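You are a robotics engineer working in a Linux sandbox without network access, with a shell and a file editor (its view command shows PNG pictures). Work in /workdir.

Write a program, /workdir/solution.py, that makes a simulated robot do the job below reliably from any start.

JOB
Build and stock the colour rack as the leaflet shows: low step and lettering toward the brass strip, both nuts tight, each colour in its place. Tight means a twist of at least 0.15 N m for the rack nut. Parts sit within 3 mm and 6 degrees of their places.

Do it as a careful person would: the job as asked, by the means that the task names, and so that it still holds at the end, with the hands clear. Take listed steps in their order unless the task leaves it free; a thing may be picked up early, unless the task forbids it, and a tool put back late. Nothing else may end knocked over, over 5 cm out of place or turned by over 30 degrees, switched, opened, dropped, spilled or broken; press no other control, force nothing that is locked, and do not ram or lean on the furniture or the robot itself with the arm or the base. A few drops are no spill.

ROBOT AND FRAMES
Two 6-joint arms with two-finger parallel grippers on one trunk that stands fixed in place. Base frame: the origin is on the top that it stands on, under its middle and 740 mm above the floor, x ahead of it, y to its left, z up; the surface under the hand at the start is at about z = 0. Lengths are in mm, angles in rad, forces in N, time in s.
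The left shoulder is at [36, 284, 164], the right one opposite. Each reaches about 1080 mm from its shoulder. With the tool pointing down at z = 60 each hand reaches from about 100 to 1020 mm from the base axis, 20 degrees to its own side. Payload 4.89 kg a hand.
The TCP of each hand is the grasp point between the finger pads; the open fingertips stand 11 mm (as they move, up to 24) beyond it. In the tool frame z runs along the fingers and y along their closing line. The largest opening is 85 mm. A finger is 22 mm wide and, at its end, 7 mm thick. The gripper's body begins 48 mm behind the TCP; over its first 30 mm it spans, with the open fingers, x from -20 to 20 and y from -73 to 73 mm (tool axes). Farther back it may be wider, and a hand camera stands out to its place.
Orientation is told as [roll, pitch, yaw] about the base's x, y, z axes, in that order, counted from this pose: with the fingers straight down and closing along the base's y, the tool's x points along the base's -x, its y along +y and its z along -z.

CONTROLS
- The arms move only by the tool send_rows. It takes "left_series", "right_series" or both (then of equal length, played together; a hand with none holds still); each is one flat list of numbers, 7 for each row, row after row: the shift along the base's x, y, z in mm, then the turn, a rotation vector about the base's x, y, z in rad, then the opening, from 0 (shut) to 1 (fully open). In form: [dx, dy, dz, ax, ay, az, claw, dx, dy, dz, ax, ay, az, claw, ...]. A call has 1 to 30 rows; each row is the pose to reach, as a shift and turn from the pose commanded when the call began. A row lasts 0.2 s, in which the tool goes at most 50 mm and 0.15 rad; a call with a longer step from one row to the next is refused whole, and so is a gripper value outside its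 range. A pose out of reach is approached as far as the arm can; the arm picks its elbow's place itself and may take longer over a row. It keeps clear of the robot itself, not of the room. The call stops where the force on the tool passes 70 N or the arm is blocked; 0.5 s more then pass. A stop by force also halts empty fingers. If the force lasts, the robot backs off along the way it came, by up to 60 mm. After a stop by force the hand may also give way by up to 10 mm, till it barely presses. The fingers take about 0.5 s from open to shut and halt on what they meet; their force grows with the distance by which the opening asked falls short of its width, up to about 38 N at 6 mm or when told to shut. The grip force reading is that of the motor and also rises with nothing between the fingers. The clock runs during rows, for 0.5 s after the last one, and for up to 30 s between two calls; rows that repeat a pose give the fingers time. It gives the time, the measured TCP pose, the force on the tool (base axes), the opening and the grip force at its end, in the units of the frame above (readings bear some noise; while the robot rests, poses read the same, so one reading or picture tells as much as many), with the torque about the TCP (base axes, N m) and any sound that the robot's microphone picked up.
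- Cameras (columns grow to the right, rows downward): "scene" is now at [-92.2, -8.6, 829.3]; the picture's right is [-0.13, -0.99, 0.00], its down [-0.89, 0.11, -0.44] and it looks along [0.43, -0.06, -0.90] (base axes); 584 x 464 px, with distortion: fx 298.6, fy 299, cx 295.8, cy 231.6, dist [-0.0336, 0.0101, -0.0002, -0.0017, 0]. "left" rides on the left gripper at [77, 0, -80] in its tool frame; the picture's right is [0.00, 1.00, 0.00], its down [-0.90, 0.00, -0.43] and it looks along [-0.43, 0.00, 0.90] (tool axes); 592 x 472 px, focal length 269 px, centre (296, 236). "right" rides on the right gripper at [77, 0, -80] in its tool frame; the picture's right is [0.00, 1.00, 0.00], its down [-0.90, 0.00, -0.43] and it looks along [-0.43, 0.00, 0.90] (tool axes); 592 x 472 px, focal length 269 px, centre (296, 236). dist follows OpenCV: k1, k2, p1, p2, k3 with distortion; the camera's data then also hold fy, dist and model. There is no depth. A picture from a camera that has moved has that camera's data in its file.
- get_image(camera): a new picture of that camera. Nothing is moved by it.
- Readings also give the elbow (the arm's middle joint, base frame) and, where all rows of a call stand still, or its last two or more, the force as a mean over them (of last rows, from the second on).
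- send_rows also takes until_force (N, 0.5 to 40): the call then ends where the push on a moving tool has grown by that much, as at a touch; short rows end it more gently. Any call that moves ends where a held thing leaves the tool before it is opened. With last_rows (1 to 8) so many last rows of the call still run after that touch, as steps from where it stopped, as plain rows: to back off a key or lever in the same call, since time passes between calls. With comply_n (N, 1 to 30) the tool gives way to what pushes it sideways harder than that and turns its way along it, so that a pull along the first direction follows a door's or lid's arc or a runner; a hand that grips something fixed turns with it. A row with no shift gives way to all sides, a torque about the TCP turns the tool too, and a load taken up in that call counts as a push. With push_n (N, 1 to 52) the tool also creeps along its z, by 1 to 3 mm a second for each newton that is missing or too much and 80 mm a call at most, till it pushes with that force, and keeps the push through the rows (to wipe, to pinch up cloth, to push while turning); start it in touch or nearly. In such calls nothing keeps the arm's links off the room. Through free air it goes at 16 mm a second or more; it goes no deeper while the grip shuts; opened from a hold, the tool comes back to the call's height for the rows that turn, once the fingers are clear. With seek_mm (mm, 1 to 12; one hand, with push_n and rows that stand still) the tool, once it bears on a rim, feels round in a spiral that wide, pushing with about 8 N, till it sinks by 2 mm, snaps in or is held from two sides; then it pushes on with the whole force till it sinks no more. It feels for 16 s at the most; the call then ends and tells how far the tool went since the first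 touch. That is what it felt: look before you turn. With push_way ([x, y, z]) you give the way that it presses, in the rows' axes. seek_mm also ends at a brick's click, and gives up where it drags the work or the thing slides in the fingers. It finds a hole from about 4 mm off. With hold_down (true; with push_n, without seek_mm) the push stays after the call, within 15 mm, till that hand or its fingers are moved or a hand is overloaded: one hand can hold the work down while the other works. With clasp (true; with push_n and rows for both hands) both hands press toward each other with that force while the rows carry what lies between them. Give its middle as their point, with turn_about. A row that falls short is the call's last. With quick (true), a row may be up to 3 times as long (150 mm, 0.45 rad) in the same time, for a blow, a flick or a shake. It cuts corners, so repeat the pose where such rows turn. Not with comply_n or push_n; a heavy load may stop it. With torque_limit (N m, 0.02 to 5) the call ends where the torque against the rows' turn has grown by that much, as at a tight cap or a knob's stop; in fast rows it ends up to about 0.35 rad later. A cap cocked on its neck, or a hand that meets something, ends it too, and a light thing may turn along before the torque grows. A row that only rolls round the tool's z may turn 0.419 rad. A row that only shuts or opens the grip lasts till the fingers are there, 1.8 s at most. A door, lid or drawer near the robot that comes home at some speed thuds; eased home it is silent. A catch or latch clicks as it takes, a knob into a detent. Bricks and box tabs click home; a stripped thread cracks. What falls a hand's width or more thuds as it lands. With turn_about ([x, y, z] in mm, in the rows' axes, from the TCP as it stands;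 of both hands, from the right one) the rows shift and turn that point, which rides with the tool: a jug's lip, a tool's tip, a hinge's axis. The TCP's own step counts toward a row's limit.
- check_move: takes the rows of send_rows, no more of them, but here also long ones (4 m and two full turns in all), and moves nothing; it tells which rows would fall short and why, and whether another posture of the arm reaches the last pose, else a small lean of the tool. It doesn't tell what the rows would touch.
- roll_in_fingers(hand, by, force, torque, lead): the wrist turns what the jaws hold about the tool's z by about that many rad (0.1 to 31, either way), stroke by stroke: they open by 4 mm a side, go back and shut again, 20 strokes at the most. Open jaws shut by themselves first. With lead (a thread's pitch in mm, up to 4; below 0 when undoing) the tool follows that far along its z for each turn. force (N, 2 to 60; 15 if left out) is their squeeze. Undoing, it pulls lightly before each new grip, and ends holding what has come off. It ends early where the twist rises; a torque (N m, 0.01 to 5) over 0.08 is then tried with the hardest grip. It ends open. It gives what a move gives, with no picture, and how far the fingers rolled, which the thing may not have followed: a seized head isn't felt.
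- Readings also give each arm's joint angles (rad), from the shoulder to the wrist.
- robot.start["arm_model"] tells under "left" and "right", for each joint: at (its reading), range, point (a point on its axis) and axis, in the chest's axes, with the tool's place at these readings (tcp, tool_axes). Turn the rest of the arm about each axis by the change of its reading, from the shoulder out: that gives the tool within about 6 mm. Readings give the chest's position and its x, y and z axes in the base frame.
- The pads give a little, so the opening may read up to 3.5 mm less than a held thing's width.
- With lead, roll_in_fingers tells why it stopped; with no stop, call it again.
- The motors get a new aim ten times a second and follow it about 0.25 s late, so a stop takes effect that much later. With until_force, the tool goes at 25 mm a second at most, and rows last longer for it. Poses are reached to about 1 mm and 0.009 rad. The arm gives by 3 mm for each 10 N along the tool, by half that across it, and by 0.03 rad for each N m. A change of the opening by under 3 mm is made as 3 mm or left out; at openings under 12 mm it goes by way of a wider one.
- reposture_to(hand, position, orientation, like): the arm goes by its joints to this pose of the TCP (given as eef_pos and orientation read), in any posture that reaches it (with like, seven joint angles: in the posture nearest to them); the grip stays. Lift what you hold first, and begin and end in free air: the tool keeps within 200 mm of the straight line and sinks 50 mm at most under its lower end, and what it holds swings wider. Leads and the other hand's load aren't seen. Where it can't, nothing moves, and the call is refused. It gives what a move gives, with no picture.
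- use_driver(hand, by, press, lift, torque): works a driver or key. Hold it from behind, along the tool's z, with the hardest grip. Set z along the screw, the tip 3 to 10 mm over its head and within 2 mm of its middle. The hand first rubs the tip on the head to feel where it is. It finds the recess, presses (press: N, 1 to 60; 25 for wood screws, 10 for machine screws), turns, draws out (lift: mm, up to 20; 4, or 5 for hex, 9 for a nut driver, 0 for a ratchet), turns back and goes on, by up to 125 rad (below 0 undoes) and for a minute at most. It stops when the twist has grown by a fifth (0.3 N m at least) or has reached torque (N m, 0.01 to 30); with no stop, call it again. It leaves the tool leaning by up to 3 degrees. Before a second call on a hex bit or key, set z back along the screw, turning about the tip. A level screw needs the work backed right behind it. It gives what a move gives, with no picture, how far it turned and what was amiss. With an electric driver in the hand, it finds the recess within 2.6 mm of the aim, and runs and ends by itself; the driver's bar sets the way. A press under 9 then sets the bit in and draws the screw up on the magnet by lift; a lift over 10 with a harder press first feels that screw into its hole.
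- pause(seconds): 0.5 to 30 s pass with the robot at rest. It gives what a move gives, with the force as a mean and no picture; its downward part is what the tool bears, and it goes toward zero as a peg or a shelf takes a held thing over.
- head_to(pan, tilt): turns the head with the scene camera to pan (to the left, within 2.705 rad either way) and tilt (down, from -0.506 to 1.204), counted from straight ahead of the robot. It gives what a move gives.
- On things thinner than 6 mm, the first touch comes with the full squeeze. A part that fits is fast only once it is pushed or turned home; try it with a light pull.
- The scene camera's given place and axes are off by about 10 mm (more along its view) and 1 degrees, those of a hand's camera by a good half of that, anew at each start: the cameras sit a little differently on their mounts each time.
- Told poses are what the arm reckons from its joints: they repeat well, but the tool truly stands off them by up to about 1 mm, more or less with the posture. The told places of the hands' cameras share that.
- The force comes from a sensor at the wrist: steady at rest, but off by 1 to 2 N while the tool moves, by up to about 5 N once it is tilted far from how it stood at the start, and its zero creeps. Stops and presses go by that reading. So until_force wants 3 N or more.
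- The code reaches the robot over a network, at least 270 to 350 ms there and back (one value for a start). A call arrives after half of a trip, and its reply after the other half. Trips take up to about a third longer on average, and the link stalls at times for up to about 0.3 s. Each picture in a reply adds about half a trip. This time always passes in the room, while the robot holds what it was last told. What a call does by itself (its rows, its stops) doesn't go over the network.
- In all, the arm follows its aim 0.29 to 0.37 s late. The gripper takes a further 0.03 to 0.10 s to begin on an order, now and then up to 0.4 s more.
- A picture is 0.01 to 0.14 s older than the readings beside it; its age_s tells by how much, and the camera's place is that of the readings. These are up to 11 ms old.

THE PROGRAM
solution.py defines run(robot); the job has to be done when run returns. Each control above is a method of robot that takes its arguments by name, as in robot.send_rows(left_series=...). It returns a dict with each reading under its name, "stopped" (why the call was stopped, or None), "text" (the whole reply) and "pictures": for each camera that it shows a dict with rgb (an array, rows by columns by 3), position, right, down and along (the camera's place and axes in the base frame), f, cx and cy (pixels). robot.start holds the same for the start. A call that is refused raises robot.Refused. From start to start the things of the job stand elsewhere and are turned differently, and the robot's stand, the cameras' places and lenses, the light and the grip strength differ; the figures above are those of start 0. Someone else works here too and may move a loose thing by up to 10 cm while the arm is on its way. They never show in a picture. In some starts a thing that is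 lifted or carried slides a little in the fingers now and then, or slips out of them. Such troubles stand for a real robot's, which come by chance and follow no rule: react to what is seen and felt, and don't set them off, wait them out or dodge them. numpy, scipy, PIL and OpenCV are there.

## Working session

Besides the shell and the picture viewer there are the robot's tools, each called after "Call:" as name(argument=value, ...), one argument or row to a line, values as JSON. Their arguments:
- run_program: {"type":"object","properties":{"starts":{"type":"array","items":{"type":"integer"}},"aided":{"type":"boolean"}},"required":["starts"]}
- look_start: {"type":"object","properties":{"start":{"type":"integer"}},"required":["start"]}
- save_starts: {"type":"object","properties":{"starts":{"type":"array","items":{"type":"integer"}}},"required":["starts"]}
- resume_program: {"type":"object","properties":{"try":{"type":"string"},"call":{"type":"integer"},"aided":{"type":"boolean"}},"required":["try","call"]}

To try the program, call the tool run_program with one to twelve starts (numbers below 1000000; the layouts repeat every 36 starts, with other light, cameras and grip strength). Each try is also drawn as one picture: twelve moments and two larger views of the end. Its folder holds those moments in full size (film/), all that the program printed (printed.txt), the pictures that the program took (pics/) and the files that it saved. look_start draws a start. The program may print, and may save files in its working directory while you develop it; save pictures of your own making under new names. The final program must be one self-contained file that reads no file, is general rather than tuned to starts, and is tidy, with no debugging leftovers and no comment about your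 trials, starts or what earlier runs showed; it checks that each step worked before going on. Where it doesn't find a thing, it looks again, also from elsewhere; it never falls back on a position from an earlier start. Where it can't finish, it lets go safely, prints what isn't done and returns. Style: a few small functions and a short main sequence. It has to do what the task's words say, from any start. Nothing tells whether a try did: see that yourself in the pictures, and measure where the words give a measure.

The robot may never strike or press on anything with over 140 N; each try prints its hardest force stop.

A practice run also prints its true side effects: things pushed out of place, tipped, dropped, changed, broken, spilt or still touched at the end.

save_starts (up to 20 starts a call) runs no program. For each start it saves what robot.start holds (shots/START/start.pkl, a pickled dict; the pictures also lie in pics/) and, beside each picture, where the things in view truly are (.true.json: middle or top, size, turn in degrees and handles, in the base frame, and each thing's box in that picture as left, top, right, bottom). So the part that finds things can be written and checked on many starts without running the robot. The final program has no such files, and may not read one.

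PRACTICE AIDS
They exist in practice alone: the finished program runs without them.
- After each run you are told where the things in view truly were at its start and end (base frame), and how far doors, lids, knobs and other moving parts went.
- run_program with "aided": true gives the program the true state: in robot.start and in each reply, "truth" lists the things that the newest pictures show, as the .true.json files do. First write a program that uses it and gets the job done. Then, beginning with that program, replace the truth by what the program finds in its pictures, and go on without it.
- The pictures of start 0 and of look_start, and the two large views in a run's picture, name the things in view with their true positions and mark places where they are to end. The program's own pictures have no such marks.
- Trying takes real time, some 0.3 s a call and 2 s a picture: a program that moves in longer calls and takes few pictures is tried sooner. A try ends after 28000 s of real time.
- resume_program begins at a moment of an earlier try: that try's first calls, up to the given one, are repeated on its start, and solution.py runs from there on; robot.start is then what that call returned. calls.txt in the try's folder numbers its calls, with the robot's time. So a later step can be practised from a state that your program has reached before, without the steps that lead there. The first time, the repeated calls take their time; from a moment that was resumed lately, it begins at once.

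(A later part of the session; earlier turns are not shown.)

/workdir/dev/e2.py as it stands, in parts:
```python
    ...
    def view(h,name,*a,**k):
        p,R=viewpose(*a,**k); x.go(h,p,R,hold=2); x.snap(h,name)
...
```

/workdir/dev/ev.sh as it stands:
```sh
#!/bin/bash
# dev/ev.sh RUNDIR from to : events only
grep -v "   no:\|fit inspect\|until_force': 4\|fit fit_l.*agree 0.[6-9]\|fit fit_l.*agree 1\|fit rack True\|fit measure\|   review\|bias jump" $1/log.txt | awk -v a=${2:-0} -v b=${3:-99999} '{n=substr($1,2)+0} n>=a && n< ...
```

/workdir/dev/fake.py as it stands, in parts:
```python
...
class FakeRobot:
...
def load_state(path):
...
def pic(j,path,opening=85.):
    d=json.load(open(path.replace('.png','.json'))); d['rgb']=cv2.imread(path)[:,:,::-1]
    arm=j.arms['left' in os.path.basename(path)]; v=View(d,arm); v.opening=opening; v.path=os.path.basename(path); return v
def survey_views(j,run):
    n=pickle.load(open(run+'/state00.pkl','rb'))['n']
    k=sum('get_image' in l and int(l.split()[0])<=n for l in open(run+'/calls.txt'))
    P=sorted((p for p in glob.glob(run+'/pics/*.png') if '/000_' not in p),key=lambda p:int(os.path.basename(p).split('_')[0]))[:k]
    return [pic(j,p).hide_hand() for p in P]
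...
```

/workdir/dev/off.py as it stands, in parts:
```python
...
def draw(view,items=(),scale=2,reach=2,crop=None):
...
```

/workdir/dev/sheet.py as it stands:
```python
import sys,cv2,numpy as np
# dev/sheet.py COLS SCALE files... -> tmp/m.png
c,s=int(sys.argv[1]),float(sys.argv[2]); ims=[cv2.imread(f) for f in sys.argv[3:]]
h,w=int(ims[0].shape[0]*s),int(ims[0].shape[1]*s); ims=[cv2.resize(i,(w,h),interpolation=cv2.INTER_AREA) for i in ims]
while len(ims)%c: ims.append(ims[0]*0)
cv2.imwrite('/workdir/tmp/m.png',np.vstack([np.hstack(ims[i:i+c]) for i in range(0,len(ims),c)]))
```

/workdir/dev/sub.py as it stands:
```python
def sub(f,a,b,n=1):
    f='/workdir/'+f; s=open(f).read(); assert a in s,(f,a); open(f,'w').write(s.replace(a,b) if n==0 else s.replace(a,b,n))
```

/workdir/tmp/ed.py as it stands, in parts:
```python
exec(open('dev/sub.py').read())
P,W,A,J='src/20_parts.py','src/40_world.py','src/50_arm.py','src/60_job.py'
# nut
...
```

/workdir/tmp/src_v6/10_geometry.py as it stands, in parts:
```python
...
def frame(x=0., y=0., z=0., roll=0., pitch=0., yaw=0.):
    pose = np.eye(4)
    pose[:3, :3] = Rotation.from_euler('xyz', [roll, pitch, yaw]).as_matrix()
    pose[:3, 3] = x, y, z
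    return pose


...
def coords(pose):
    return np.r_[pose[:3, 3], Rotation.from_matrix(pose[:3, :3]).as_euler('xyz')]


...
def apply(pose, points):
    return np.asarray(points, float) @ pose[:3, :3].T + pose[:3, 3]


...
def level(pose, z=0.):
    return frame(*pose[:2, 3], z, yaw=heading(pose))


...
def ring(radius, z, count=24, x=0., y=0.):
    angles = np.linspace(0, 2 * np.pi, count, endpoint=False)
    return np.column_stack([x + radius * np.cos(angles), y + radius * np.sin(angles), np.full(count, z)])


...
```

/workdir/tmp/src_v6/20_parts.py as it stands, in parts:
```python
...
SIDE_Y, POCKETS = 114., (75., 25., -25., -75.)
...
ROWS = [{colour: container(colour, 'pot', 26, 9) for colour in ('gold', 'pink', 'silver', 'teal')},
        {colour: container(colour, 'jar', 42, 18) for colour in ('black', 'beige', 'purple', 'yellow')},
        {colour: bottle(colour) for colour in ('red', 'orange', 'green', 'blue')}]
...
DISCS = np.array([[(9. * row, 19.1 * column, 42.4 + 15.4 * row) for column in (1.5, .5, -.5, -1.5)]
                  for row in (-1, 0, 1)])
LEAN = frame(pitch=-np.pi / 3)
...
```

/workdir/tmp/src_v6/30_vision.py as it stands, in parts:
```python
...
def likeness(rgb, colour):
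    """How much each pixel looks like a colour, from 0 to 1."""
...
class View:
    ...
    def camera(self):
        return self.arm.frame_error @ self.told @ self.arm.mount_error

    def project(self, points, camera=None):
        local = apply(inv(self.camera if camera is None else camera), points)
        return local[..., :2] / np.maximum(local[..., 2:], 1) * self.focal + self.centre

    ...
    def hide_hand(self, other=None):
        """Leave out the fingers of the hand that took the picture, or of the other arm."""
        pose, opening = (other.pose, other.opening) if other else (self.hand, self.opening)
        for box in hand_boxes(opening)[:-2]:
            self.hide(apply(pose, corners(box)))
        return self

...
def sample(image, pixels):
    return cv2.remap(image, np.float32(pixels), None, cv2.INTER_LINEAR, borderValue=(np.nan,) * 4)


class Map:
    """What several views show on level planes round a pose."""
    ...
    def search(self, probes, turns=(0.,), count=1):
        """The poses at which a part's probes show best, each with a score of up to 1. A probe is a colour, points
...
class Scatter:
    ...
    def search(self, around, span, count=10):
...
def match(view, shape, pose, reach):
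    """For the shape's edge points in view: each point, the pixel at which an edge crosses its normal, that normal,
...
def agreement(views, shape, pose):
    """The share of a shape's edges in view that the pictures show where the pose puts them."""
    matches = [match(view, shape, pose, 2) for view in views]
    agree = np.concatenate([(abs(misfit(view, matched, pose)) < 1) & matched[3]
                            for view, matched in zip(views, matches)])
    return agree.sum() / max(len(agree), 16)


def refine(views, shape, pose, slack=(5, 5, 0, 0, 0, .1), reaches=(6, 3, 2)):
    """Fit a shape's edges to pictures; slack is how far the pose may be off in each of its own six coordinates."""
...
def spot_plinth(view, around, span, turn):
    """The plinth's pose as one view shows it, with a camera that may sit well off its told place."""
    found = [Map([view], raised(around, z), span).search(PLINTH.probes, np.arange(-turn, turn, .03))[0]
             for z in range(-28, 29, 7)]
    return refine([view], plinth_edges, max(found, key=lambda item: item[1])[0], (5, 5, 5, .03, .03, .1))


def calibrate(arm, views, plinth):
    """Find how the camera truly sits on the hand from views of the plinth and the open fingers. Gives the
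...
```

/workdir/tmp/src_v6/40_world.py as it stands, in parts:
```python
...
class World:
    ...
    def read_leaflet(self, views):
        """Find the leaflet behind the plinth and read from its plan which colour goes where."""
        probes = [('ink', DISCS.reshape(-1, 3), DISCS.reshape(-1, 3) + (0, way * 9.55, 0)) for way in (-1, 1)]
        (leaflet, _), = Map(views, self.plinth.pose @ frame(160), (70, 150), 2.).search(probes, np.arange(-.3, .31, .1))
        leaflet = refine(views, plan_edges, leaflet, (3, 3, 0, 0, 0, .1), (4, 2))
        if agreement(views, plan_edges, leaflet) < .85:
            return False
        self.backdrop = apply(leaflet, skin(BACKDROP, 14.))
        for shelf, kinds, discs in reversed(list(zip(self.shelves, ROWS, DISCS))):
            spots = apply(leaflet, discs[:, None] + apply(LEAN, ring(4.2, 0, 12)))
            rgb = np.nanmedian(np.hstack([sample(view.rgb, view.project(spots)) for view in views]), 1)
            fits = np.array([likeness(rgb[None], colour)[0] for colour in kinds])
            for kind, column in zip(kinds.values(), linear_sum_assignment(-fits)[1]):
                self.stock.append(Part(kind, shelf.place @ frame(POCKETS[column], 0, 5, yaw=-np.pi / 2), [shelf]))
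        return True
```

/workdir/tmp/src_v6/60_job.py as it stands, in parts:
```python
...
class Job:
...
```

View /workdir/tmp/m.png

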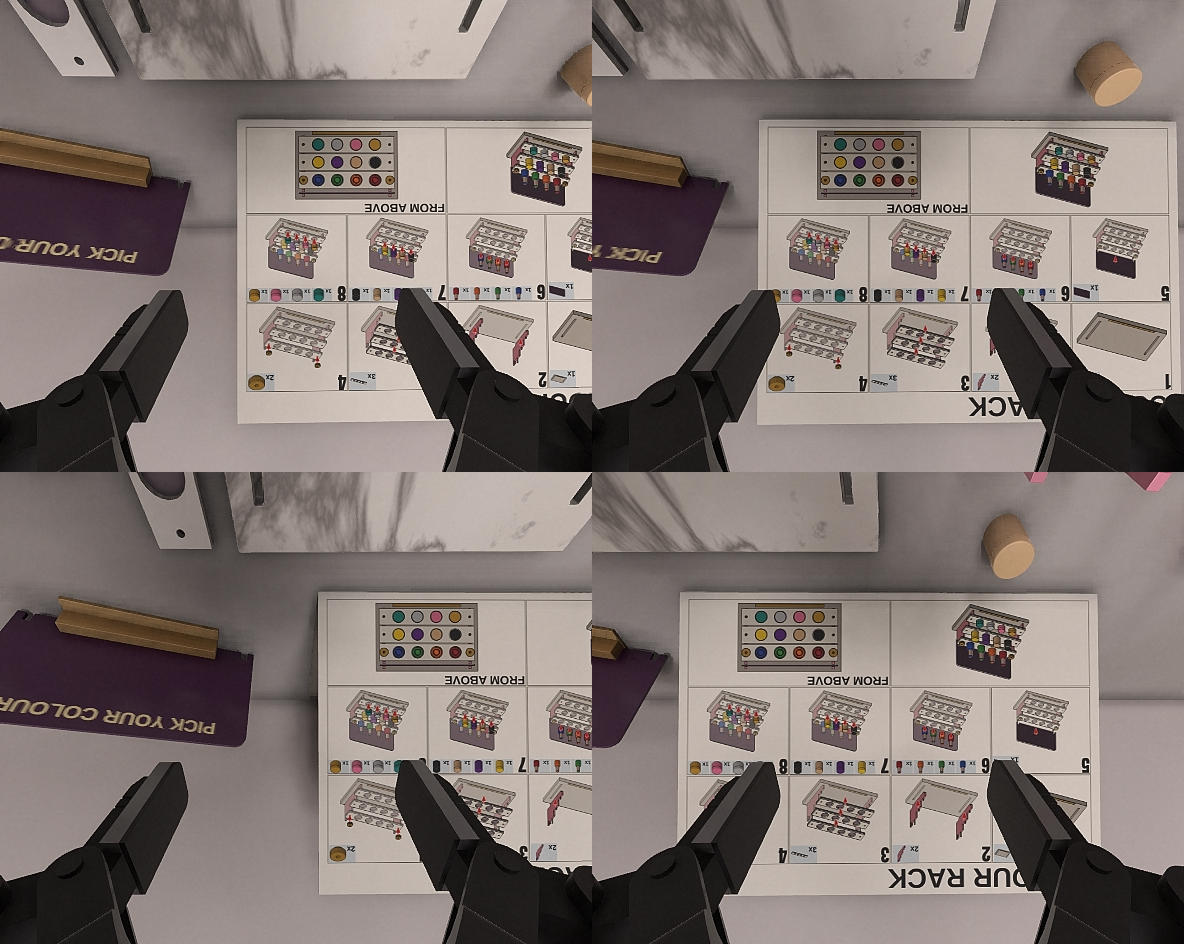

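```bash
cd /workdir && cat dev/off.py | head -40; cat > tmp/t18.py <<'EOF'
exec(open('dev/fake.py').read())
run='runs/049_start37'; j=Job(FakeRobot()); w=j.world; arm=j.arms[0]
P=sorted(p for p in glob.glob(run+'/pics/*.png') if '/000_' not in p); V=[pic(j,p) for p in P]
pose=spot_plinth(V[0],frame(400,V[0].camera[1,3]),(280,400),.5); print(coords(pose),agreement(V[:1],plinth_edges,pose))
seen=calibrate(arm,V[1:6],level(pose)); print(coords(seen),coords(arm.mount_error),agreement(V[1:6],plinth_edges,seen),[agreement([v],finger_edges,v.hand) for v in V[1:6]])
w.plinth.pose=seen; L=[v.hide_hand() for v in V[6:]]
probes = [('ink', DISCS.reshape(-1, 3), DISCS.reshape(-1, 3) + (0, way * 9.55, 0)) for way in (-1, 1)]
for n in (2,3,4):
    views=L[:n]
    for leaflet,sc in Map(views, w.plinth.pose @ frame(160), (70, 150), 2.).search(probes, np.arange(-.3, .31, .1),3):
        f=refine(views, plan_edges, leaflet, (3, 3, 0, 0, 0, .1), (4, 2))
        print(n,coords(leaflet),sc,coords(f),agreement(views, plan_edges, f),[round(agreement([v],plan_edges,f),2) for v in views])
leaflet=Map(L, w.plinth.pose @ frame(160), (70, 150), 2.).search(probes, np.arange(-.3, .31, .1))[0][0]; f=refine(L, plan_edges, leaflet, (3, 3, 0, 0, 0, .1), (4, 2))
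cv2.imwrite('tmp/m.png',np.hstack([cv2.resize(draw(v,[(plan_edges,f)],scale=5,crop=25),(400,400)) for v in L]))
EOF
python3 tmp/t18.py
```

```text
import sys,glob,pickle,time,os
sys.path.insert(0,'/workdir/dev')
for _f in sorted(glob.glob('/workdir/src/*.py')): exec(compile(open(_f).read(),_f,'exec'))
from mont import mont
np.set_printoptions(precision=3,suppress=True,linewidth=160)
class FakeArm:
    def __init__(s,name='left'): s.name=name; s.opening=85; s.frame_error=np.eye(4); s.mount_error=np.eye(4); s.load=None
def LV(path,arm): return View(pickle.load(open(path,'rb')),arm)
def draw(view,items=(),scale=2,reach=2,crop=None):
    im=np.clip(view.rgb*140,0,255).astype(np.uint8)[:,:,::-1].copy()
    im[view.hidden>0]=im[view.hidden>0]//2+np.uint8([60,0,0])
    im=cv2.resize(im,None,fx=scale,fy=scale,interpolation=cv2.INTER_CUBIC); allp=[]
    for shape,pose in items:
        m=match(view,shape,pose,reach); px=view.project(apply(pose,m[0])); e=misfit(view,m,pose); allp.append(px)
        for p,ok,er in zip(px,m[3],e):
            cv2.circle(im,tuple(np.round(((p+.5)*scale-.5)*16).astype(int)),20,(0,255,0) if ok and abs(er)<1 else (0,0,255),-1,cv2.LINE_AA,4)
    if crop is not None and allp and len(np.vstack(allp)):
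        a=np.vstack(allp); lo=np.maximum(a.min(0)-crop,0)*scale; hi=(a.max(0)+crop)*scale
        im=im[int(lo[1]):int(hi[1]),int(lo[0]):int(hi[0])]
    return im[::-1,::-1].copy()
def ogrid(view,pose,a0,a1,b0,b1,res=.125,step=10,plane='xz',off=0):
    g=np.stack(np.meshgrid(np.arange(a0,a1,res),np.arange(b1,b0,-res)),-1)
    pts=np.insert(g,{'xz':1,'xy':2,'yz':0}[plane],off,axis=2)
    uv=np.float32(view.project(apply(pose,pts.reshape(-1,3))).reshape(g.shape))
    im=cv2.remap(np.clip(view.rgb*150,0,255).astype(np.uint8),uv[...,0],uv[...,1],cv2.INTER_CUBIC)[:,:,::-1].copy()
    for a in np.arange(np.ceil(a0/step)*step,a1,step):
        u=int(round((a-a0)/res)); cv2.putText(im,'%d'%a,(u-10,12),0,0.38,(0,255,255))
        for b in np.arange(np.ceil(b0/step)*step,b1,step):
            v=int(round((b1-b)/res)); cv2.drawMarker(im,(u,v),(0,255,0),0,5); cv2.putText(im,'%d'%b,(0,v+4),0,0.38,(0,255,255))
    return im
def survey(path):
    S=pickle.load(open(path,'rb')); arms={n:FakeArm(n) for n in('right','left')}
    V={k:View(p,arms[k.split('_')[0]]) for k,p in S.items() if '_' in k}
    cp=path.replace('survey.pkl','cal2.pkl')
    if not os.path.exists(cp):
        P=spot_plinth(V['right_E'],frame(400,-100),(280,450),.5); C={}
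        for n in arms:
            W=[v for k,v in V.items() if k.startswith(n+'_c')]
            Q=calibrate(arms[n],W,P); C[n]=(arms[n].mount_error,Q,[round(agreement([w],plinth_edges,Q),2) for w in W])
        pickle.dump(C,open(cp,'wb'))
[ 396.579 -191.059    6.934   -0.004   -0.001    0.012] 0.9855072463768116
[ 400.624 -186.332    0.741    0.       0.       0.008] [ 1.384  1.876  6.131 -0.     0.005  0.007] 0.9344978165938864 [np.float64(0.7222222222222222), np.float64(0.75), np.float64(0.6944444444444444), np.float64(1.0), np.float64(0.8888888888888888)]
2 [ 552.124 -121.157    0.741    0.       0.       0.008] 1.0 [ 554.931 -123.061    0.741    0.       0.       0.014] 0.3375 [np.float64(0.36), np.float64(0.32)]
2 [ 566.433 -161.047    0.741    0.       0.       0.008] 0.991482675075531 [ 559.831 -159.787    0.741    0.       0.       0.023] 0.8083333333333333 [np.float64(0.78), np.float64(0.83)]
2 [ 580.108 -118.94     0.741    0.       0.       0.008] 0.7187219262123108 [ 582.829 -118.627    0.741    0.       0.       0.024] 0.3375 [np.float64(0.37), np.float64(0.31)]
3 [ 556.124 -121.126    0.741    0.       0.      -0.092] 1.0 [ 559.107 -121.536    0.741    0.       0.       0.001] 0.8194444444444444 [np.float64(0.82), np.float64(0.82), np.float64(0.82)]
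3 [ 564.433 -161.063    0.741    0.       0.       0.008] 0.9831666350364685 [ 559.254 -159.829    0.741    0.       0.       0.01 ] 0.8611111111111112 [np.float64(0.85), np.float64(0.87), np.float64(0.87)]
3 [ 592.139 -122.847    0.741    0.       0.      -0.292] 0.6254463195800781 [ 592.605 -122.938    0.741    0.       0.      -0.343] 0.2861111111111111 [np.float64(0.24), np.float64(0.32), np.float64(0.29)]
4 [ 556.124 -121.126    0.741    0.       0.      -0.092] 1.0 [ 559.174 -121.589    0.741    0.       0.      -0.002] 0.8354166666666667 [np.float64(0.84), np.float64(0.82), np.float64(0.82), np.float64(0.86)]
4 [ 556.434 -161.125    0.741    0.       0.       0.108] 0.9910686612129211 [ 559.239 -159.886    0.741    0.       0.       0.007] 0.8333333333333334 [np.float64(0.87), np.float64(0.82), np.float64(0.86), np.float64(0.78)]
4 [ 598.216 -132.801    0.741    0.       0.      -0.292] 0.6282264590263367 [ 598.328 -133.302    0.741    0.       0.      -0.395] 0.28541666666666665 [np.float64(0.25), np.float64(0.27), np.float64(0.28), np.float64(0.35)]
```

```bash
cd /workdir && cat > tmp/t19.py <<'EOF'
exec(open('dev/fake.py').read())
def colours(views,leaflet):
    out=[]
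    for kinds, discs in zip(ROWS, DISCS):
        spots = apply(leaflet, discs[:, None] + apply(LEAN, ring(4.2, 0, 12)))
        rgb = np.nanmedian(np.hstack([sample(view.rgb, view.project(spots)) for view in views]), 1)
        fits = np.array([likeness(rgb[None], colour)[0] for colour in kinds]); r,c=linear_sum_assignment(-fits)
        out.append((fits[r,c],c,(fits-np.eye(4)[c]*9).max()))
    return out
probes = [('ink', DISCS.reshape(-1, 3), DISCS.reshape(-1, 3) + (0, way * 9.55, 0)) for way in (-1, 1)]
for run in sorted(glob.glob('runs/049_*')+glob.glob('runs/048_*')+glob.glob('runs/038_*')):
    if os.path.exists(run+'/state00.pkl'):
        j=load_state(run+'/state00.pkl'); w=j.world; V=survey_views(j,run); L=V[6:8]
    else:
        j=Job(FakeRobot()); w=j.world; P=sorted(p for p in glob.glob(run+'/pics/*.png') if '/000_' not in p); V=[pic(j,p) for p in P]
        w.plinth.pose=calibrate(j.arms[0],V[1:6],level(spot_plinth(V[0],frame(400,V[0].camera[1,3]),(280,400),.5))); L=[v.hide_hand() for v in V[6:8]]
    (leaflet,sc),=Map(L, w.plinth.pose @ frame(160), (70, 150), 2.).search(probes, np.arange(-.3, .31, .1))
    F=[refine(L, plan_edges, leaflet@frame(y=19.1*k), (3, 3, 0, 0, 0, .1), (4, 2)) for k in (-1,0,1)]
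    A=[agreement(L,plan_edges,f) for f in F]; C=[colours(L,f) for f in F]; b=int(np.argmax(A))
    print(run[5:].ljust(12),'%.2f'%sc,np.round(A,2),np.round([np.mean([c[0] for c in cc]) for cc in C],2),np.concatenate([c[0] for c in C[b]]).round(1),'%.2f'%max(c[2] for c in C[b]),''.join(str(k) for c in C[b] for k in c[1]),flush=True)
EOF
python3 tmp/t19.py
```

```text
038_start10  1.00 [0.83 1.   0.81] [0.57 0.8  0.6 ] [0.9 0.7 0.5 0.6 1.  1.  1.  1.  0.8 0.7 0.7 0.8] 0.14 012301230123
038_start11  0.99 [0.82 1.   0.8 ] [0.56 0.78 0.59] [0.9 0.7 0.2 0.6 1.  1.  1.  0.9 0.9 0.7 0.7 0.7] 0.13 012301230123
038_start12  1.00 [0.84 1.   0.84] [0.54 0.8  0.58] [0.9 0.6 0.2 0.6 1.  1.  1.  0.9 0.8 1.  0.7 0.9] 0.10 012301230123
038_start13  1.00 [0.83 1.   0.82] [0.54 0.77 0.56] [0.8 0.6 0.  0.6 1.  1.  1.  0.9 0.9 0.7 0.7 0.9] 0.13 012301230123
038_start14  0.99 [0.82 1.   0.83] [0.47 0.68 0.52] [0.9 0.5 0.  0.4 1.  1.  0.8 0.9 0.7 0.8 0.5 0.6] 0.12 012301230123
038_start15  0.99 [1.   0.82 0.58] [0.76 0.57 0.43] [0.9 0.6 0.1 0.6 1.  1.  1.  0.9 0.8 0.7 0.7 0.8] 0.13 012301230123
038_start16  1.00 [0.81 1.   0.82] [0.55 0.78 0.58] [0.9 0.7 0.  0.6 1.  1.  1.  0.9 0.8 0.8 0.7 0.9] 0.13 012301230123
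038_start17  1.00 [0.82 1.   0.8 ] [0.55 0.77 0.57] [0.9 0.6 0.  0.6 1.  1.  1.  1.  0.8 0.7 0.7 0.9] 0.13 012301230123
038_start18  1.00 [0.85 1.   0.83] [0.52 0.74 0.55] [0.9 0.6 0.  0.5 1.  1.  0.9 0.9 0.8 0.8 0.7 0.7] 0.11 012301230123
038_start19  0.99 [0.84 1.   0.82] [0.44 0.66 0.51] [0.9 0.6 0.  0.3 1.  1.  0.8 0.9 0.6 0.7 0.5 0.6] 0.16 012301230123
038_start8   1.00 [0.82 1.   0.82] [0.49 0.71 0.53] [0.8 0.5 0.  0.5 1.  1.  0.9 0.9 0.8 0.8 0.4 0.7] 0.12 012301230123
038_start9   0.99 [0.84 1.   0.84] [0.52 0.73 0.54] [0.9 0.6 0.1 0.5 1.  1.  0.9 0.9 0.7 0.7 0.6 0.8] 0.14 012301230123
048_start14  1.00 [0.82 1.   0.82] [0.47 0.68 0.52] [0.8 0.6 0.  0.4 1.  1.  0.8 0.9 0.7 0.8 0.5 0.6] 0.11 012301230123
048_start18  1.00 [0.82 1.   0.84] [0.52 0.73 0.56] [0.9 0.6 0.  0.5 1.  1.  0.9 0.9 0.9 0.9 0.5 0.7] 0.13 012301230123
048_start19  0.99 [0.83 1.   0.82] [0.45 0.66 0.5 ] [0.9 0.6 0.  0.3 1.  1.  0.8 0.9 0.6 0.7 0.5 0.6] 0.17 012301230123
048_start20  1.00 [1.   0.82 0.56] [0.73 0.55 0.41] [0.8 0.6 0.  0.5 1.  1.  1.  1.  0.7 0.8 0.6 0.8] 0.13 012301230123
048_start21  1.00 [0.83 1.   0.81] [0.59 0.84 0.63] [0.9 0.7 0.4 0.7 1.  1.  1.  0.9 0.9 0.8 0.8 0.9] 0.13 012301230123
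048_start22  1.00 [0.81 1.   0.8 ] [0.6  0.82 0.62] [0.8 0.6 0.2 0.7 1.  1.  1.  0.9 0.9 0.9 0.8 0.9] 0.11 012301230123
048_start23  1.00 [0.81 1.   0.8 ] [0.53 0.75 0.56] [0.9 0.6 0.  0.6 1.  1.  1.  0.9 0.8 0.8 0.7 0.8] 0.13 012301230123
048_start3   1.00 [0.8  1.   0.82] [0.61 0.86 0.65] [1.  0.8 0.8 0.7 1.  1.  1.  1.  0.8 0.8 0.7 0.8] 0.13 012301230123
048_start5   1.00 [0.84 1.   0.84] [0.48 0.69 0.53] [0.8 0.7 0.  0.5 1.  1.  0.9 0.9 0.6 0.7 0.5 0.6] 0.15 012301230123
048_start6   1.00 [0.84 1.   0.83] [0.53 0.73 0.55] [0.9 0.6 0.  0.4 1.  0.9 1.  1.  0.7 0.8 0.7 0.8] 0.13 012301230123
049_start14  0.99 [0.82 1.   0.83] [0.47 0.68 0.52] [0.9 0.6 0.  0.4 1.  1.  0.9 0.9 0.8 0.8 0.4 0.6] 0.10 012301230123
049_start37  1.00 [0.53 0.34 0.28] [0.78 0.54 0.35] [1.  0.2 0.2 0.7 1.  1.  1.  0.9 1.  0.8 0.6 0.9] 0.15 012301230123
049_start38  1.00 [0.82 1.   0.84] [0.57 0.83 0.6 ] [1.  0.7 0.  0.7 1.  1.  1.  1.  1.  0.9 0.8 1. ] 0.10 012301230123
049_start43  1.00 [0.84 1.   0.83] [0.55 0.78 0.58] [0.9 0.7 0.4 0.6 1.  1.  1.  1.  0.7 0.6 0.6 0.8] 0.14 012301230123
049_start44  1.00 [0.82 1.   0.8 ] [0.59 0.85 0.62] [0.9 0.7 0.1 0.7 1.  1.  1.  1.  0.9 0.9 0.9 1. ] 0.09 012301230123
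049_start6   1.00 [1.   0.87 0.6 ] [0.76 0.55 0.42] [0.9 0.6 0.  0.7 1.  0.9 1.  1.  0.7 0.9 0.6 0.9] 0.11 012301230123
```

```bash
cd /workdir && python3 - <<'EOF'
exec(open('dev/sub.py').read())
sub('src/40_world.py',"""        (leaflet, _), = Map(views, self.plinth.pose @ frame(160), (70, 150), 2.).search(probes, np.arange(-.3, .31, .1))
        leaflet = refine(views, plan_edges, leaflet, (3, 3, 0, 0, 0, .1), (4, 2))
        if agreement(views, plan_edges, leaflet) < .85:
            return False
""","""        (rough, _), = Map(views, self.plinth.pose @ frame(160), (70, 150), 2.).search(probes, np.arange(-.3, .31, .1))
        fitted = (refine(views, plan_edges, rough @ frame(x, 19.1 * columns), (3, 3, 0, 0, 0, .1), (4, 2))
                  for x, columns in product((-5, 0, 5), (-1, 0, 1)))
        leaflet = max(fitted, key=lambda pose: agreement(views, plan_edges, pose))
        if agreement(views, plan_edges, leaflet) < .93:
            return False
""")
EOF
cat > tmp/t19.py <<'EOF'
exec(open('dev/fake.py').read())
for run in sorted(glob.glob('runs/049_*')+glob.glob('runs/048_*')+glob.glob('runs/038_*')):
    if os.path.exists(run+'/state00.pkl'):
        j=load_state(run+'/state00.pkl'); w=j.world; V=survey_views(j,run); L=V[6:8]
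    else:
        j=Job(FakeRobot()); w=j.world; P=sorted(p for p in glob.glob(run+'/pics/*.png') if '/000_' not in p); V=[pic(j,p) for p in P]
        w.plinth.pose=calibrate(j.arms[0],V[1:6],level(spot_plinth(V[0],frame(400,V[0].camera[1,3]),(280,400),.5))); L=[v.hide_hand() for v in V[6:8]]
    base=w.plinth.pose; out=[]
    for d in (0,.7,1.3):
        w.stock=[]; w.plinth.pose=base@frame(d,-d); r=w.read_leaflet(L)
        out.append(r and ''.join(str(POCKETS.index(round(p.place[1,3]))) for p in w.stock))
    print(run[5:],set(out),end='; ',flush=True)
EOF
python3 tmp/t19.py
```

```text
038_start10 {'012301230123'}; 038_start11 {'012301230123'}; 038_start12 {'012301230123'}; 038_start13 {'012301230123'}; 038_start14 {'012301230123'}; 038_start15 {'012301230123'}; 038_start16 {'012301230123'}; 038_start17 {'012301230123'}; 038_start18 {'012301230123'}; 038_start19 {'012301230123'}; 038_start8 {'012301230123'}; 038_start9 {'012301230123'}; 048_start14 {'012301230123'}; 048_start18 {'012301230123'}; 048_start19 {'012301230123'}; 048_start20 {'012301230123'}; 048_start21 {'012301230123'}; 048_start22 {'012301230123'}; 048_start23 {'012301230123'}; 048_start3 {'012301230123'}; 048_start5 {'012301230123'}; 048_start6 {'012301230123'}; 049_start14 {'012301230123'}; 049_start37 {'012301230123'}; 049_start38 {'012301230123'}; 049_start43 {'012301230123'}; 049_start44 {'012301230123'}; 049_start6 {'012301230123'}; 
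```

```bash
cd /workdir && for s in 6 38 14 43; do echo "== $s"; awk '/==== part/{if(p)printf "%s:%d ",p,n; p=$5$6; n=0} /   no:/{n++} END{print p":"n}' runs/049_start$s/log.txt; done; grep "   no:" runs/049_start6/log.txt | sed 's/.*no: //; s/row [0-9, ]*//g; s/[0-9.]* mm.*//' | cut -c1-90 | sort | uniq -c | sort -rn | head -5;  grep "   no:" runs/049_start38/log.txt | sed 's/.*no: //; s/row [0-9, ]*//g; s/[0-9.]* mm.*//' | cut -c1-90 | sort | uniq -c | sort -rn | head -5; W=190 dev/ev.sh runs/049_start38 140 520 | grep -v "picked\|roll_in"
```

```text
== 6
0side:0 1side:0 2shelf:0 3shelf:24 4shelf:216 5nut:0 6nut:468 7back:0 8red:0 9orange:0 10green:6 11blue:0 12black:0 13beige:0 14purple:0 15yellow:65 16gold:0 17pink:0 18silver:30 19teal:0
== 38
0side:0 1side:0 2shelf:0 3shelf:220 4shelf:12 5nut:0 6nut:0 7back:0 8red:9 9orange:29 10green:0 11blue:0 12black:0 13beige:6 14purple:0 15yellow:0 16gold:0 17pink:30 18silver:0 19teal:0
== 14
0side:0 1side:0 2shelf:0 3shelf:40 4shelf:0 5nut:0 6nut:0 7back:0 8red:0 9orange:0 10green:0 11blue:0 12black:0 13beige:0 14purple:0 15yellow:0 16gold:0 17pink:0 18silver:30 19teal:0
== 43
0side:0 1side:0 2shelf:0 3shelf:24 4shelf:0 5nut:0 6nut:0 7back:0 8red:0 9orange:0 10green:0 11blue:0 12black:0 13beige:0 14purple:0 15yellow:0 16gold:0 17pink:0 18silver:0 19teal:0
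    250 right hand would fall short: (: the arm would meet the robot's body; short by 
     92 left hand would fall short: (: the arm would meet the other arm; short by
     90 left hand would fall short: (: the arm would meet the other arm; short by 11.
     58 left hand would fall short: (: joint 3 at its end (1 is at the shoulder); short by 
     46 left hand would fall short: (: joint 3 at its end (1 is at the shoulder); short b
     56 left hand would fall short: (: joint 3 at its end (1 is at the shoulder); short by 
     45 right hand would fall short: (: the arm would meet the robot's body; short by 
     12 right hand would fall short: (: the arm would meet the other arm; short by 
     10 left hand would fall short: (: joint 3 at its end (1 is at the shoulder); short b
     10 left hand would fall short: (: joint 3 at its end (1 is at the should
[141 290s] plan left hand [ 315.15 -310.31 30.82 0. 0. -1.57] w 18.4 goal [ 309.55 -132.29 68.52 0. 0. 0.08]
[156 311s] fit fit_held shelf left agree 0.88 [-0.79 0.18 0.48] [ 0. -6. 0.]
[162 324s] lower: True calls 2 [-0.11 0.38 1.17] F [0.1, 0.2, 1.3]
[168 332s] seated [ 0.04 0.03 0. 0. 0. -0.11]
[168 332s] ==== part 3 shelf
[396 463s] plan right hand [ 251.71 -529.8 26.2 0. -0.65 3.08] w 44 goal [ 360.7 -178.21 91.79 0. -0.65 1.65]
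[402 470s] fit fit_level shelf right agree 0.55 [-1.14 0.12 0. ] [0. 0. 4.]
[413 491s] fit fit_held shelf right agree 0.22 [ 1.49 0.12 -0.74] [ 0. -5. -0.]
[413 491s] HELD 0.36 [-4.45 0. 5.65 0. 0.21 0. ]
[422 509s] CATCH [-0.07 0.05 8.08] F [-0.8, 1.3, 1.4] M [-0.28, -0.1, 0.02]
[423 511s] RUB [-1.47 0.15 8.18] F [-0.5, 1.4, 1.2] M [-0.13, -0.06, 0.01]
[424 513s] RUB [ 1.93 -0.45 8.18] F [-0.9, 1.0, 0.7] M [-0.18, -0.03, 0.11]
[425 515s] RUB [-1.27 1.45 8.28] F [0.8, 1.0, 1.5] M [-0.17, 0.07, 0.18]
[426 517s] RUB [-1.27 -2.65 8.48] F [-2.5, 1.4, 5.4] M [-0.29, -0.03, 0.07]
[427 519s] RUB [-2.37 0.45 8.28] F [-1.3, 0.9, 1.4] M [-0.4, -0.1, 0.03]
[428 521s] RUB [2.63 1.25 8.18] F [-1.7, 1.2, 1.0] M [-0.25, -0.04, 0.04]
[429 523s] RUB [-0.67 -1.65 8.38] F [0.6, 1.8, 4.4] M [-0.25, -0.07, 0.06]
[430 525s] RUB [-0.07 -0.05 8.28] F [-1.0, 1.7, 1.6] M [-0.3, -0.13, 0.01]
[431 527s] RUB [-1.17 0.05 8.18] F [-0.4, 1.4, 4.7] M [-0.24, -0.07, -0.02]
[432 529s] RUB [1.43 0.05 8.18] F [-1.8, 0.5, 4.7] M [-0.1, 0.01, 0.15]
[433 531s] RUB [-0.87 1.55 8.28] F [1.0, 1.9, 4.8] M [-0.31, -0.06, 0.11]
[434 533s] RUB [-1.77 -2.85 8.28] F [-1.3, 1.6, 1.6] M [-0.23, -0.03, 0.09]
[434 533s] lower: False calls 14 [-1.77 -2.85 8.28] F [-1.3, 1.6, 1.6]
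[441 547s] fit fit_held shelf right agree 0.34 [-1.05 0.01 1.37] [-0. 23. 0.]
[441 547s] HELD 0.34 [-1.05 0.01 1.37 -0. 0.02 0. ]
[444 555s] CATCH [ 0.67 -0.22 8.27] F [-0.3, 1.6, 1.6] M [-0.4, -0.05, 0.13]
[445 557s] RUB [-1.73 1.08 8.47] F [-0.2, 1.2, 0.8] M [-0.34, -0.05, 0.08]
[446 559s] RUB [ 1.87 -0.82 8.37] F [-1.3, 1.7, 0.6] M [-0.31, -0.06, 0.02]
[447 561s] RUB [-1.33 2.68 8.27] F [-0.4, 1.3, 0.9] M [-0.31, -0.02, 0.06]
[448 563s] RUB [-1.23 -3.12 8.27] F [-2.4, 1.6, 5.8] M [-0.31, 0.0, 0.1]
[449 565s] RUB [-2.73 0.78 8.47] F [-0.5, 1.1, 0.3] M [-0.21, -0.06, 0.04]
[450 567s] RUB [1.77 0.98 8.37] F [-1.3, 1.8, 1.4] M [-0.25, -0.04, 0.1]
[451 569s] RUB [-0.93 -1.52 8.47] F [-0.1, 1.5, 0.6] M [-0.23, -0.03, 0.09]
[452 571s] RUB [ 0.27 -0.22 8.07] F [-0.1, 1.7, 1.2] M [-0.26, -0.03, 0.09]
[453 573s] RUB [-0.83 0.08 8.27] F [-0.2, 1.3, 4.7] M [-0.21, -0.01, 0.24]
[454 575s] RUB [ 1.57 -0.62 8.27] F [-0.7, 1.5, 0.6] M [-0.15, -0.02, 0.08]
[455 577s] RUB [-1.63 2.48 7.37] F [0.1, 0.9, 1.6] M [-0.05, -0.02, 0.04]
[456 580s] RUB [-0.63 -2.82 5.87] F [-1.4, 2.1, 1.2] M [-0.08, -0.05, 0.1]
[456 580s] lower: False calls 14 [-0.63 -2.82 5.87] F [-1.4, 2.1, 1.2]
[463 593s] fit fit_held shelf right agree 0.39 [ 0.16 -0.03 0.49] [ 0. 12. -0.]
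[463 593s] HELD 0.39 [ 0.16 -0.03 0.49 0. 0.01 -0. ]
[466 601s] CATCH [ 0.31 -0.06 8.11] F [-0.9, 1.4, 1.9] M [-0.26, -0.08, 0.06]
[467 603s] RUB [-1.59 0.24 8.01] F [0.0, 2.0, 4.7] M [-0.32, -0.03, 0.12]
[468 605s] RUB [ 2.11 -0.46 8.11] F [-1.1, 1.1, 1.3] M [-0.26, -0.07, 0.12]
[469 607s] RUB [-1.99 1.54 7.81] F [-0.3, 1.2, 0.8] M [-0.12, -0.05, 0.02]
[470 609s] RUB [-1.69 -2.56 6.01] F [-1.4, 2.2, 0.8] M [-0.08, -0.02, 0.15]
[471 611s] RUB [-1.89 0.84 4.61] F [-0.1, 1.5, 1.3] M [-0.15, -0.01, 0.09]
[472 613s] RUB [2.31 0.84 3.61] F [-1.3, 1.4, 0.3] M [-0.13, -0.03, 0.04]
[473 615s] RUB [-0.89 -1.06 2.61] F [0.0, 1.6, 0.7] M [-0.13, -0.02, 0.06]
[473 615s] lower: True calls 9 [-0.89 -1.06 2.61] F [0.0, 1.6, 0.7]
[479 626s] !! inspect it does not sit in its place
[488 642s] find shelf True (array([ 353.57, -115.48, 77.47]), 'tilt 0.05')
[497 662s] fit fit_loose shelf right agree 0.54 [ 0.31 -0.27 -0.51] [-7. 1. -1.]
[497 662s] fit fit_level shelf right agree 0.54 [-0.02 0. 0. ] [0. 0. 0.]
[500 674s] LOOKED shelf [ 353.68 -115.39 77.1 ] tilt 3 truth (497, [355.0, -116.0, 77.0], 95.0, 3)
[504 691s] plan right hand [ 353.77 -116.23 95.67 -0. 0.05 -1.48] w 44 goal [ 356.47 -129.7 91.04 0. 0. 1.65]
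[510 697s] fit fit_level shelf right agree 0.54 [ 0.11 -0.52 0. ] [0. 0. 0.]
[520 714s] fit fit_held shelf right agree 0.93 [-1. 0.01 0.88] [-0. -6. 0.]
```

```bash
cd /workdir && ls runs/049_start38/f04{0,1,4}* runs/049_start38/f039*; python3 dev/sheet.py 2 .6 runs/049_start38/f0402* runs/049_start38/f0413_fit_held* runs/049_start38/f0441_fit_held* runs/049_start38/f0400*
```

```text
runs/049_start38/f0397_fit_level_shelf.jpg
runs/049_start38/f0399_fit_level_shelf.jpg
runs/049_start38/f0402_fit_level_shelf.jpg
runs/049_start38/f0410_rack.jpg
runs/049_start38/f0413_fit_held_shelf.jpg
runs/049_start38/f0441_fit_held_shelf.jpg[ WARN:0@0.026] global loadsave.cpp:275 findDecoder imread_('runs/049_start38/f0400*'): can't open/read file: check file path/integrity
Traceback (most recent call last):
  File "/workdir/dev/sheet.py", line 4, in <module>
    h,w=int(ims[0].shape[0]*s),int(ims[0].shape[1]*s); ims=[cv2.resize(i,(w,h),interpolation=cv2.INTER_AREA) for i in ims]
                                                            ~~~~~~~~~~^^^^^^^^^^^^^^^^^^^^^^^^^^^^^^^^^^^^^^
cv2.error: OpenCV(4.12.0) /io/opencv/modules/imgproc/src/resize.cpp:4208: error: (-215:Assertion failed) !ssize.empty() in function 'resize'
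```

View /workdir/tmp/m.png

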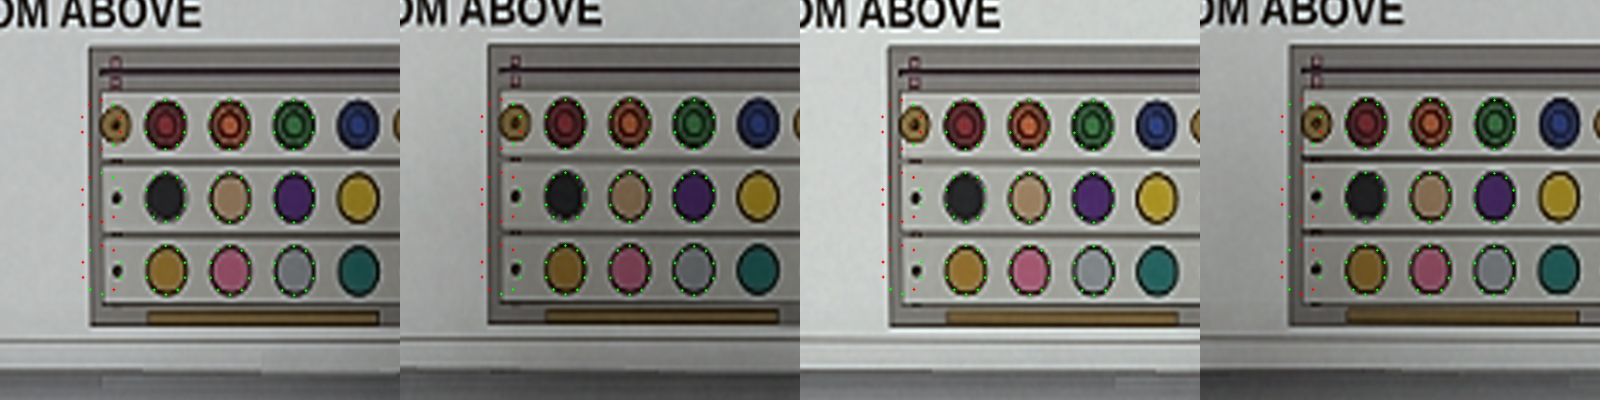

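```bash
cd /workdir && python3 dev/sheet.py 2 .6 runs/049_start38/f0399* runs/049_start38/f0402* runs/049_start38/f0413_fit_held* runs/049_start38/f0441_fit_held*
```

```text
(no output)
```

View /workdir/tmp/m.png

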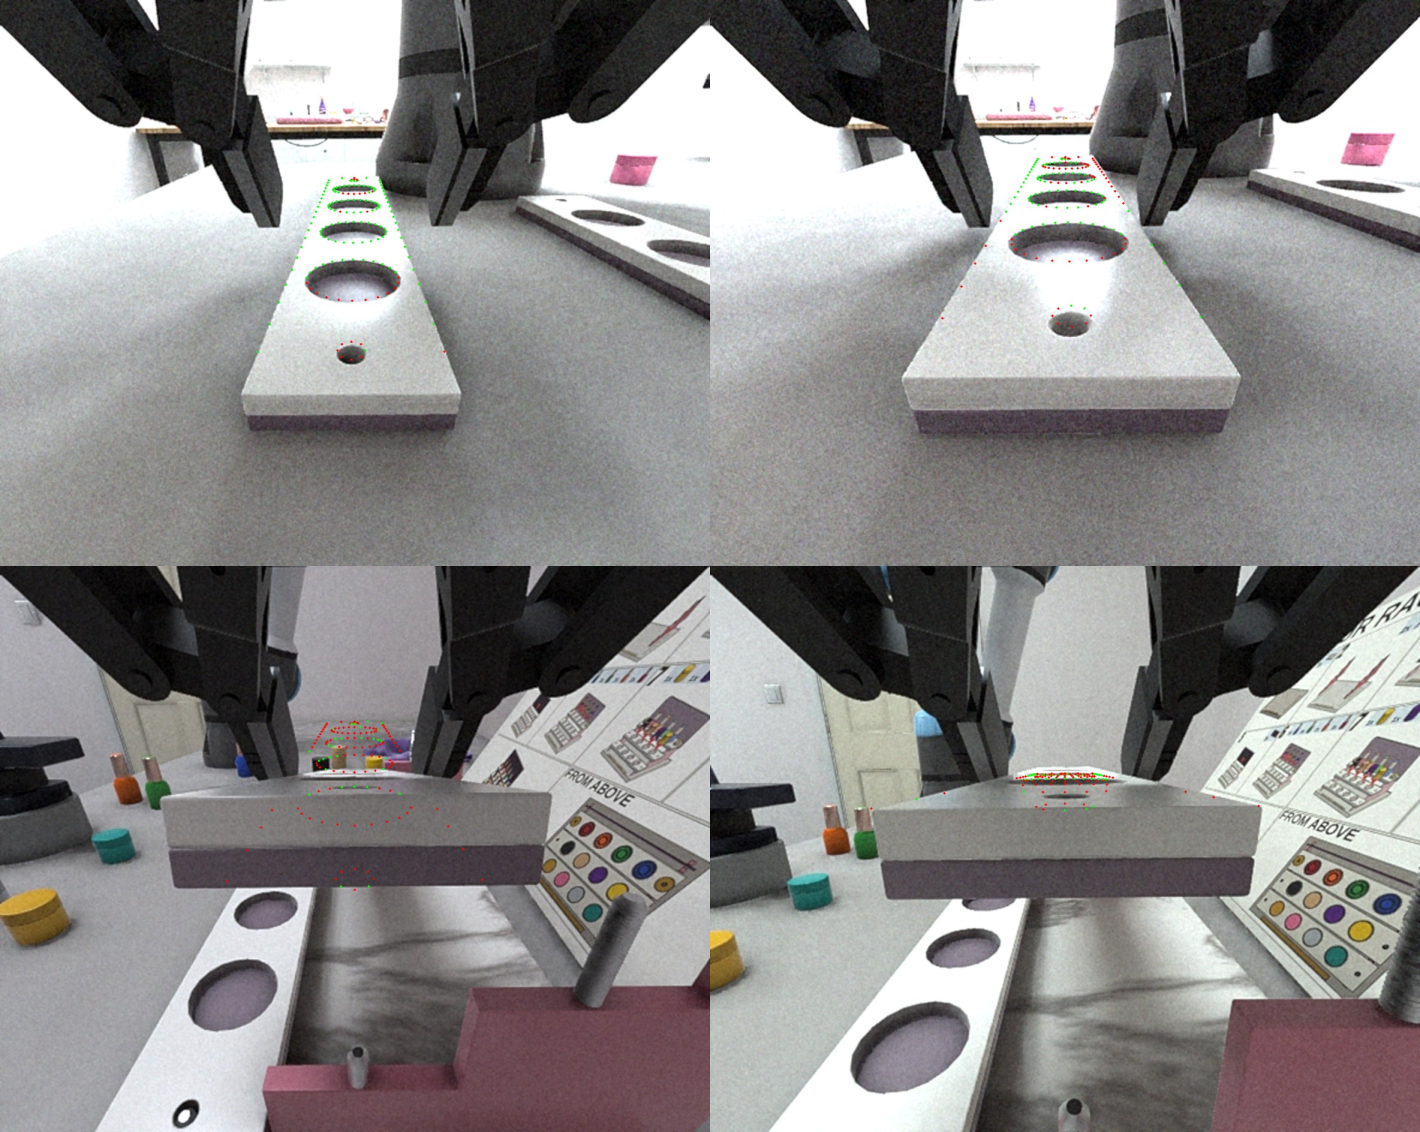

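```bash
cd /workdir && cat > tmp/t20.py <<'EOF'
import re,glob,numpy as np
for run in sorted(glob.glob('runs/038_*')+glob.glob('runs/048_*')+glob.glob('runs/049_*')):
    log=open(run+'/log.txt').read(); out=[]
    m=re.search(r'survey plinth\((-?\d+),(-?\d+)\)',log)
    if not m: continue
    py=float(m[2])
    for blk in re.split(r'==== part ',log)[1:]:
        if ' shelf' not in blk[:10]: continue
        for seg in blk.split(' plan ')[1:]:
            g=re.match(r'(\w+) hand \[(.*?)\] w ([\d.]+) goal \[(.*?)\]',seg); h=np.array(g[2].split(),float); q=np.array(g[4].split(),float)
            fit=re.search(r'fit fit_held shelf \w+ agree ([\d.]+) \[(.*?)\] \[(.*?)\]',seg)
            if abs(h[4])>.1 or abs(q[1]-py)>22 or g[3]!='44' or 'CATCH' in seg:
                out.append('%s%s w%s lean%.2f dy%.0f ag%s p%s %s'%(blk[0],g[1][0],g[3][:2],h[4],q[1]-py,fit and fit[1],fit and fit[3].split()[1],'C%d'%seg.count('RUB') if 'CATCH' in seg else '')+('!' if '!!' in seg else ''))
    print(run[5:],' | '.join(out))
EOF
python3 tmp/t20.py
```

```text
038_start10 
038_start11 2l w44 lean0.00 dy39 ag0.96 p3.  | 3l w44 lean0.00 dy-41 ag0.93 p-46. 
038_start12 
038_start13 2r w44 lean0.00 dy-37 ag0.98 p2. 
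038_start14 3l w44 lean0.25 dy35 ag0.20 p-39.  | 4r w44 lean0.25 dy-3 ag0.92 p2. 
038_start15 3r w44 lean0.00 dy-0 ag0.95 p1. C3
038_start16 2r w44 lean0.00 dy-2 ag0.98 p5. C2 | 3l w44 lean0.25 dy-4 ag0.53 p-142. C2
038_start17 2l w44 lean0.00 dy46 ag0.79 p-1.  | 4r w44 lean0.25 dy-50 agNone pNone ! | 4r w44 lean0.45 dy-13 agNone pNone ! | 4r w44 lean0.92 dy58 agNone pNone ! | 4r w44 lean0.92 dy58 agNone pNone  | 4l w44 lean0.92 dy43 ag0.92 p-2. C4
038_start18 3r w44 lean-0.02 dy-45 agNone pNone ! | 3r w44 lean0.23 dy-1 ag0.95 p3.  | 4r w44 lean0.25 dy-1 ag0.95 p-23. 
038_start19 
038_start8 2r w44 lean0.00 dy3 ag1.00 p6. C2
038_start9 
048_start14 3l w44 lean0.25 dy35 agNone pNone ! | 3r w44 lean0.45 dy46 ag0.93 p2.  | 4r w44 lean0.25 dy-43 ag0.18 p-18. 
048_start18 4r w44 lean0.25 dy-1 ag0.95 p-23. 
048_start19 
048_start20 2l w44 lean0.00 dy44 ag0.93 p4.  | 4r w44 lean0.00 dy35 ag0.94 p3. 
048_start21 4r w44 lean0.00 dy36 ag0.83 p-1. 
048_start22 3r w44 lean0.00 dy-40 ag0.94 p1. 
048_start23 
048_start3 
048_start5 
048_start6 2l w44 lean0.00 dy33 agNone pNone ! | 3l w44 lean0.00 dy-1 ag0.93 p-5. C2 | 4r w44 lean0.00 dy-35 ag0.96 p6. C8
049_start14 3l w44 lean0.00 dy-41 ag0.17 p-21.  | 4r w44 lean0.45 dy-46 ag0.93 p-135. 
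049_start38 2l w18 lean0.00 dy-4 ag0.88 p-6.  | 3r w44 lean-0.65 dy-50 ag0.22 p-5. C31! | 4r w44 lean0.00 dy43 ag0.90 p5. 
049_start43 3l w44 lean0.00 dy-40 agNone pNone ! | 4r w44 lean0.45 dy-48 ag0.94 p0. 
049_start44 
049_start6 2l w44 lean0.00 dy33 ag0.96 p0.  | 3l w44 lean0.00 dy-1 ag0.89 p3. C2 | 4r w44 lean0.45 dy-42 ag0.96 p1. 
```

```bash
cd /workdir && grep -h " HELD" runs/038_*/log.txt runs/048_*/log.txt runs/049_*/log.txt | wc -l; for r in runs/038_* runs/048_* runs/049_*; do grep -B1 -A3 " HELD" $r/log.txt | awk -v r=${r:5} '/fit fit_held/{k=$5" "$6} / HELD/{printf "\n%s %s %s", r,k,$0} /lower:/{printf " %s %s",$4,$6} /CATCH/{printf " C"}' ; done | sed 's/  */ /g; s/\[[0-9]* [0-9]*s\]//' | grep -v "^$" | awk '{print}' | cut -c1-110 | grep -v "bottle\|jar\|pot" | head -50
```

```text
43
038_start10 shelf right  HELD 0.94 [-2.7 0.16 0.77 0. 0. -0. ] True 2
038_start10 back board  HELD 0.58 [-0.61 -0. -5.9 -0. 0.03 0. ] C
038_start11 back board  HELD 0.93 [-4.16 0. 2.42 -0. 0.01 0. ] True 2
038_start12 back board  HELD 0.74 [-3.21 -0. 1.69 0. 0.01 0. ] C
038_start13 back board  HELD 0.83 [-3.08 -0. 1.05 -0. 0. 0. ] C
038_start14 shelf left  HELD 0.33 [-2.75 0. -1.73 -0. -0.15 0. ] True 2
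038_start15 back board  HELD 0.71 [-4.21 0. 1.15 0. -0. -0. ] True 2
038_start16 shelf left  HELD 0.57 [-3.18 0. -0.11 -0. -0.19 0. ] C
038_start16 back board  HELD 0.80 [-4.97 -0. 2.05 0. 0. -0. ] True 2
038_start17 back board  HELD 0.82 [ -7.3 0. -15.47 0. -0.01 -0. ] C
038_start18 side right  HELD 0.90 [ 0.37 0. -7.59 0. -0. 0. ] True 2
038_start18 shelf right  HELD 0.95 [-0.91 -0.09 -2.58 -0. 0. -0. ] True 2
038_start19 shelf left  HELD 0.93 [-0.55 -0.05 -4.47 0. 0. -0. ] True 2
038_start19 back board  HELD 0.77 [-5.97 -0. 1.65 -0. 0. -0. ] True 2
038_start8 back board  HELD 0.94 [-4.43 -0. 2.21 0. 0.01 -0. ] C
038_start9 back board  HELD 0.66 [-5.97 0. 0.86 -0. -0.01 0. ] True 2
048_start14 shelf right  HELD 0.80 [-8.6 0. -3.58 -0. -0.4 0. ] True 2
048_start14 back board  HELD 0.86 [-3.66 0. 1.78 0. -0. -0. ] C
048_start18 shelf right  HELD 0.95 [-1.19 -0.09 -3.9 0. 0. 0. ] True 2
048_start19 back board  HELD 0.74 [-4.93 0. -0.5 -0. -0.01 0. ] C
048_start19 back board  HELD 0.74 [-0.25 0. 0.21 -0. -0.02 -0. ] True 2
048_start20 back board  HELD 0.72 [-6.37 0. 2.32 0. 0.01 -0. ] True 2
048_start22 back board  HELD 0.91 [-4.59 -0. 2.31 0. 0.01 -0. ] C
048_start23 back board  HELD 0.75 [-3.16 0. 1.74 -0. 0. 0. ] C
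048_start5 side right  HELD 0.79 [ 0.31 0. -13.6 -0. 0.01 0. ] C
048_start5 back board  HELD 0.90 [-3.58 0. 0.91 0. 0.01 -0. ] True 2
049_start14 shelf left  HELD 0.69 [-6.23 -0. -0.07 -0. -0.29 0. ] True 2
049_start14 shelf right  HELD 0.93 [-3.05 0.03 0.04 0. -0.13 -0. ] True 2
049_start14 back board  HELD 0.88 [-3.04 -0. 2.29 -0. 0. -0. ] True 2
049_start38 side right  HELD 0.91 [ 0.56 0. -5.22 0. 0. -0. ] True 2
049_start38 shelf right  HELD 0.36 [-4.45 0. 5.65 0. 0.21 0. ] C
049_start38 shelf right  HELD 0.34 [-1.05 0.01 1.37 -0. 0.02 0. ] C
049_start38 shelf right  HELD 0.39 [ 0.16 -0.03 0.49 0. 0.01 -0. ] C
049_start38 back board  HELD 0.84 [-0.57 -0. -4.79 0. 0. 0. ] C
```

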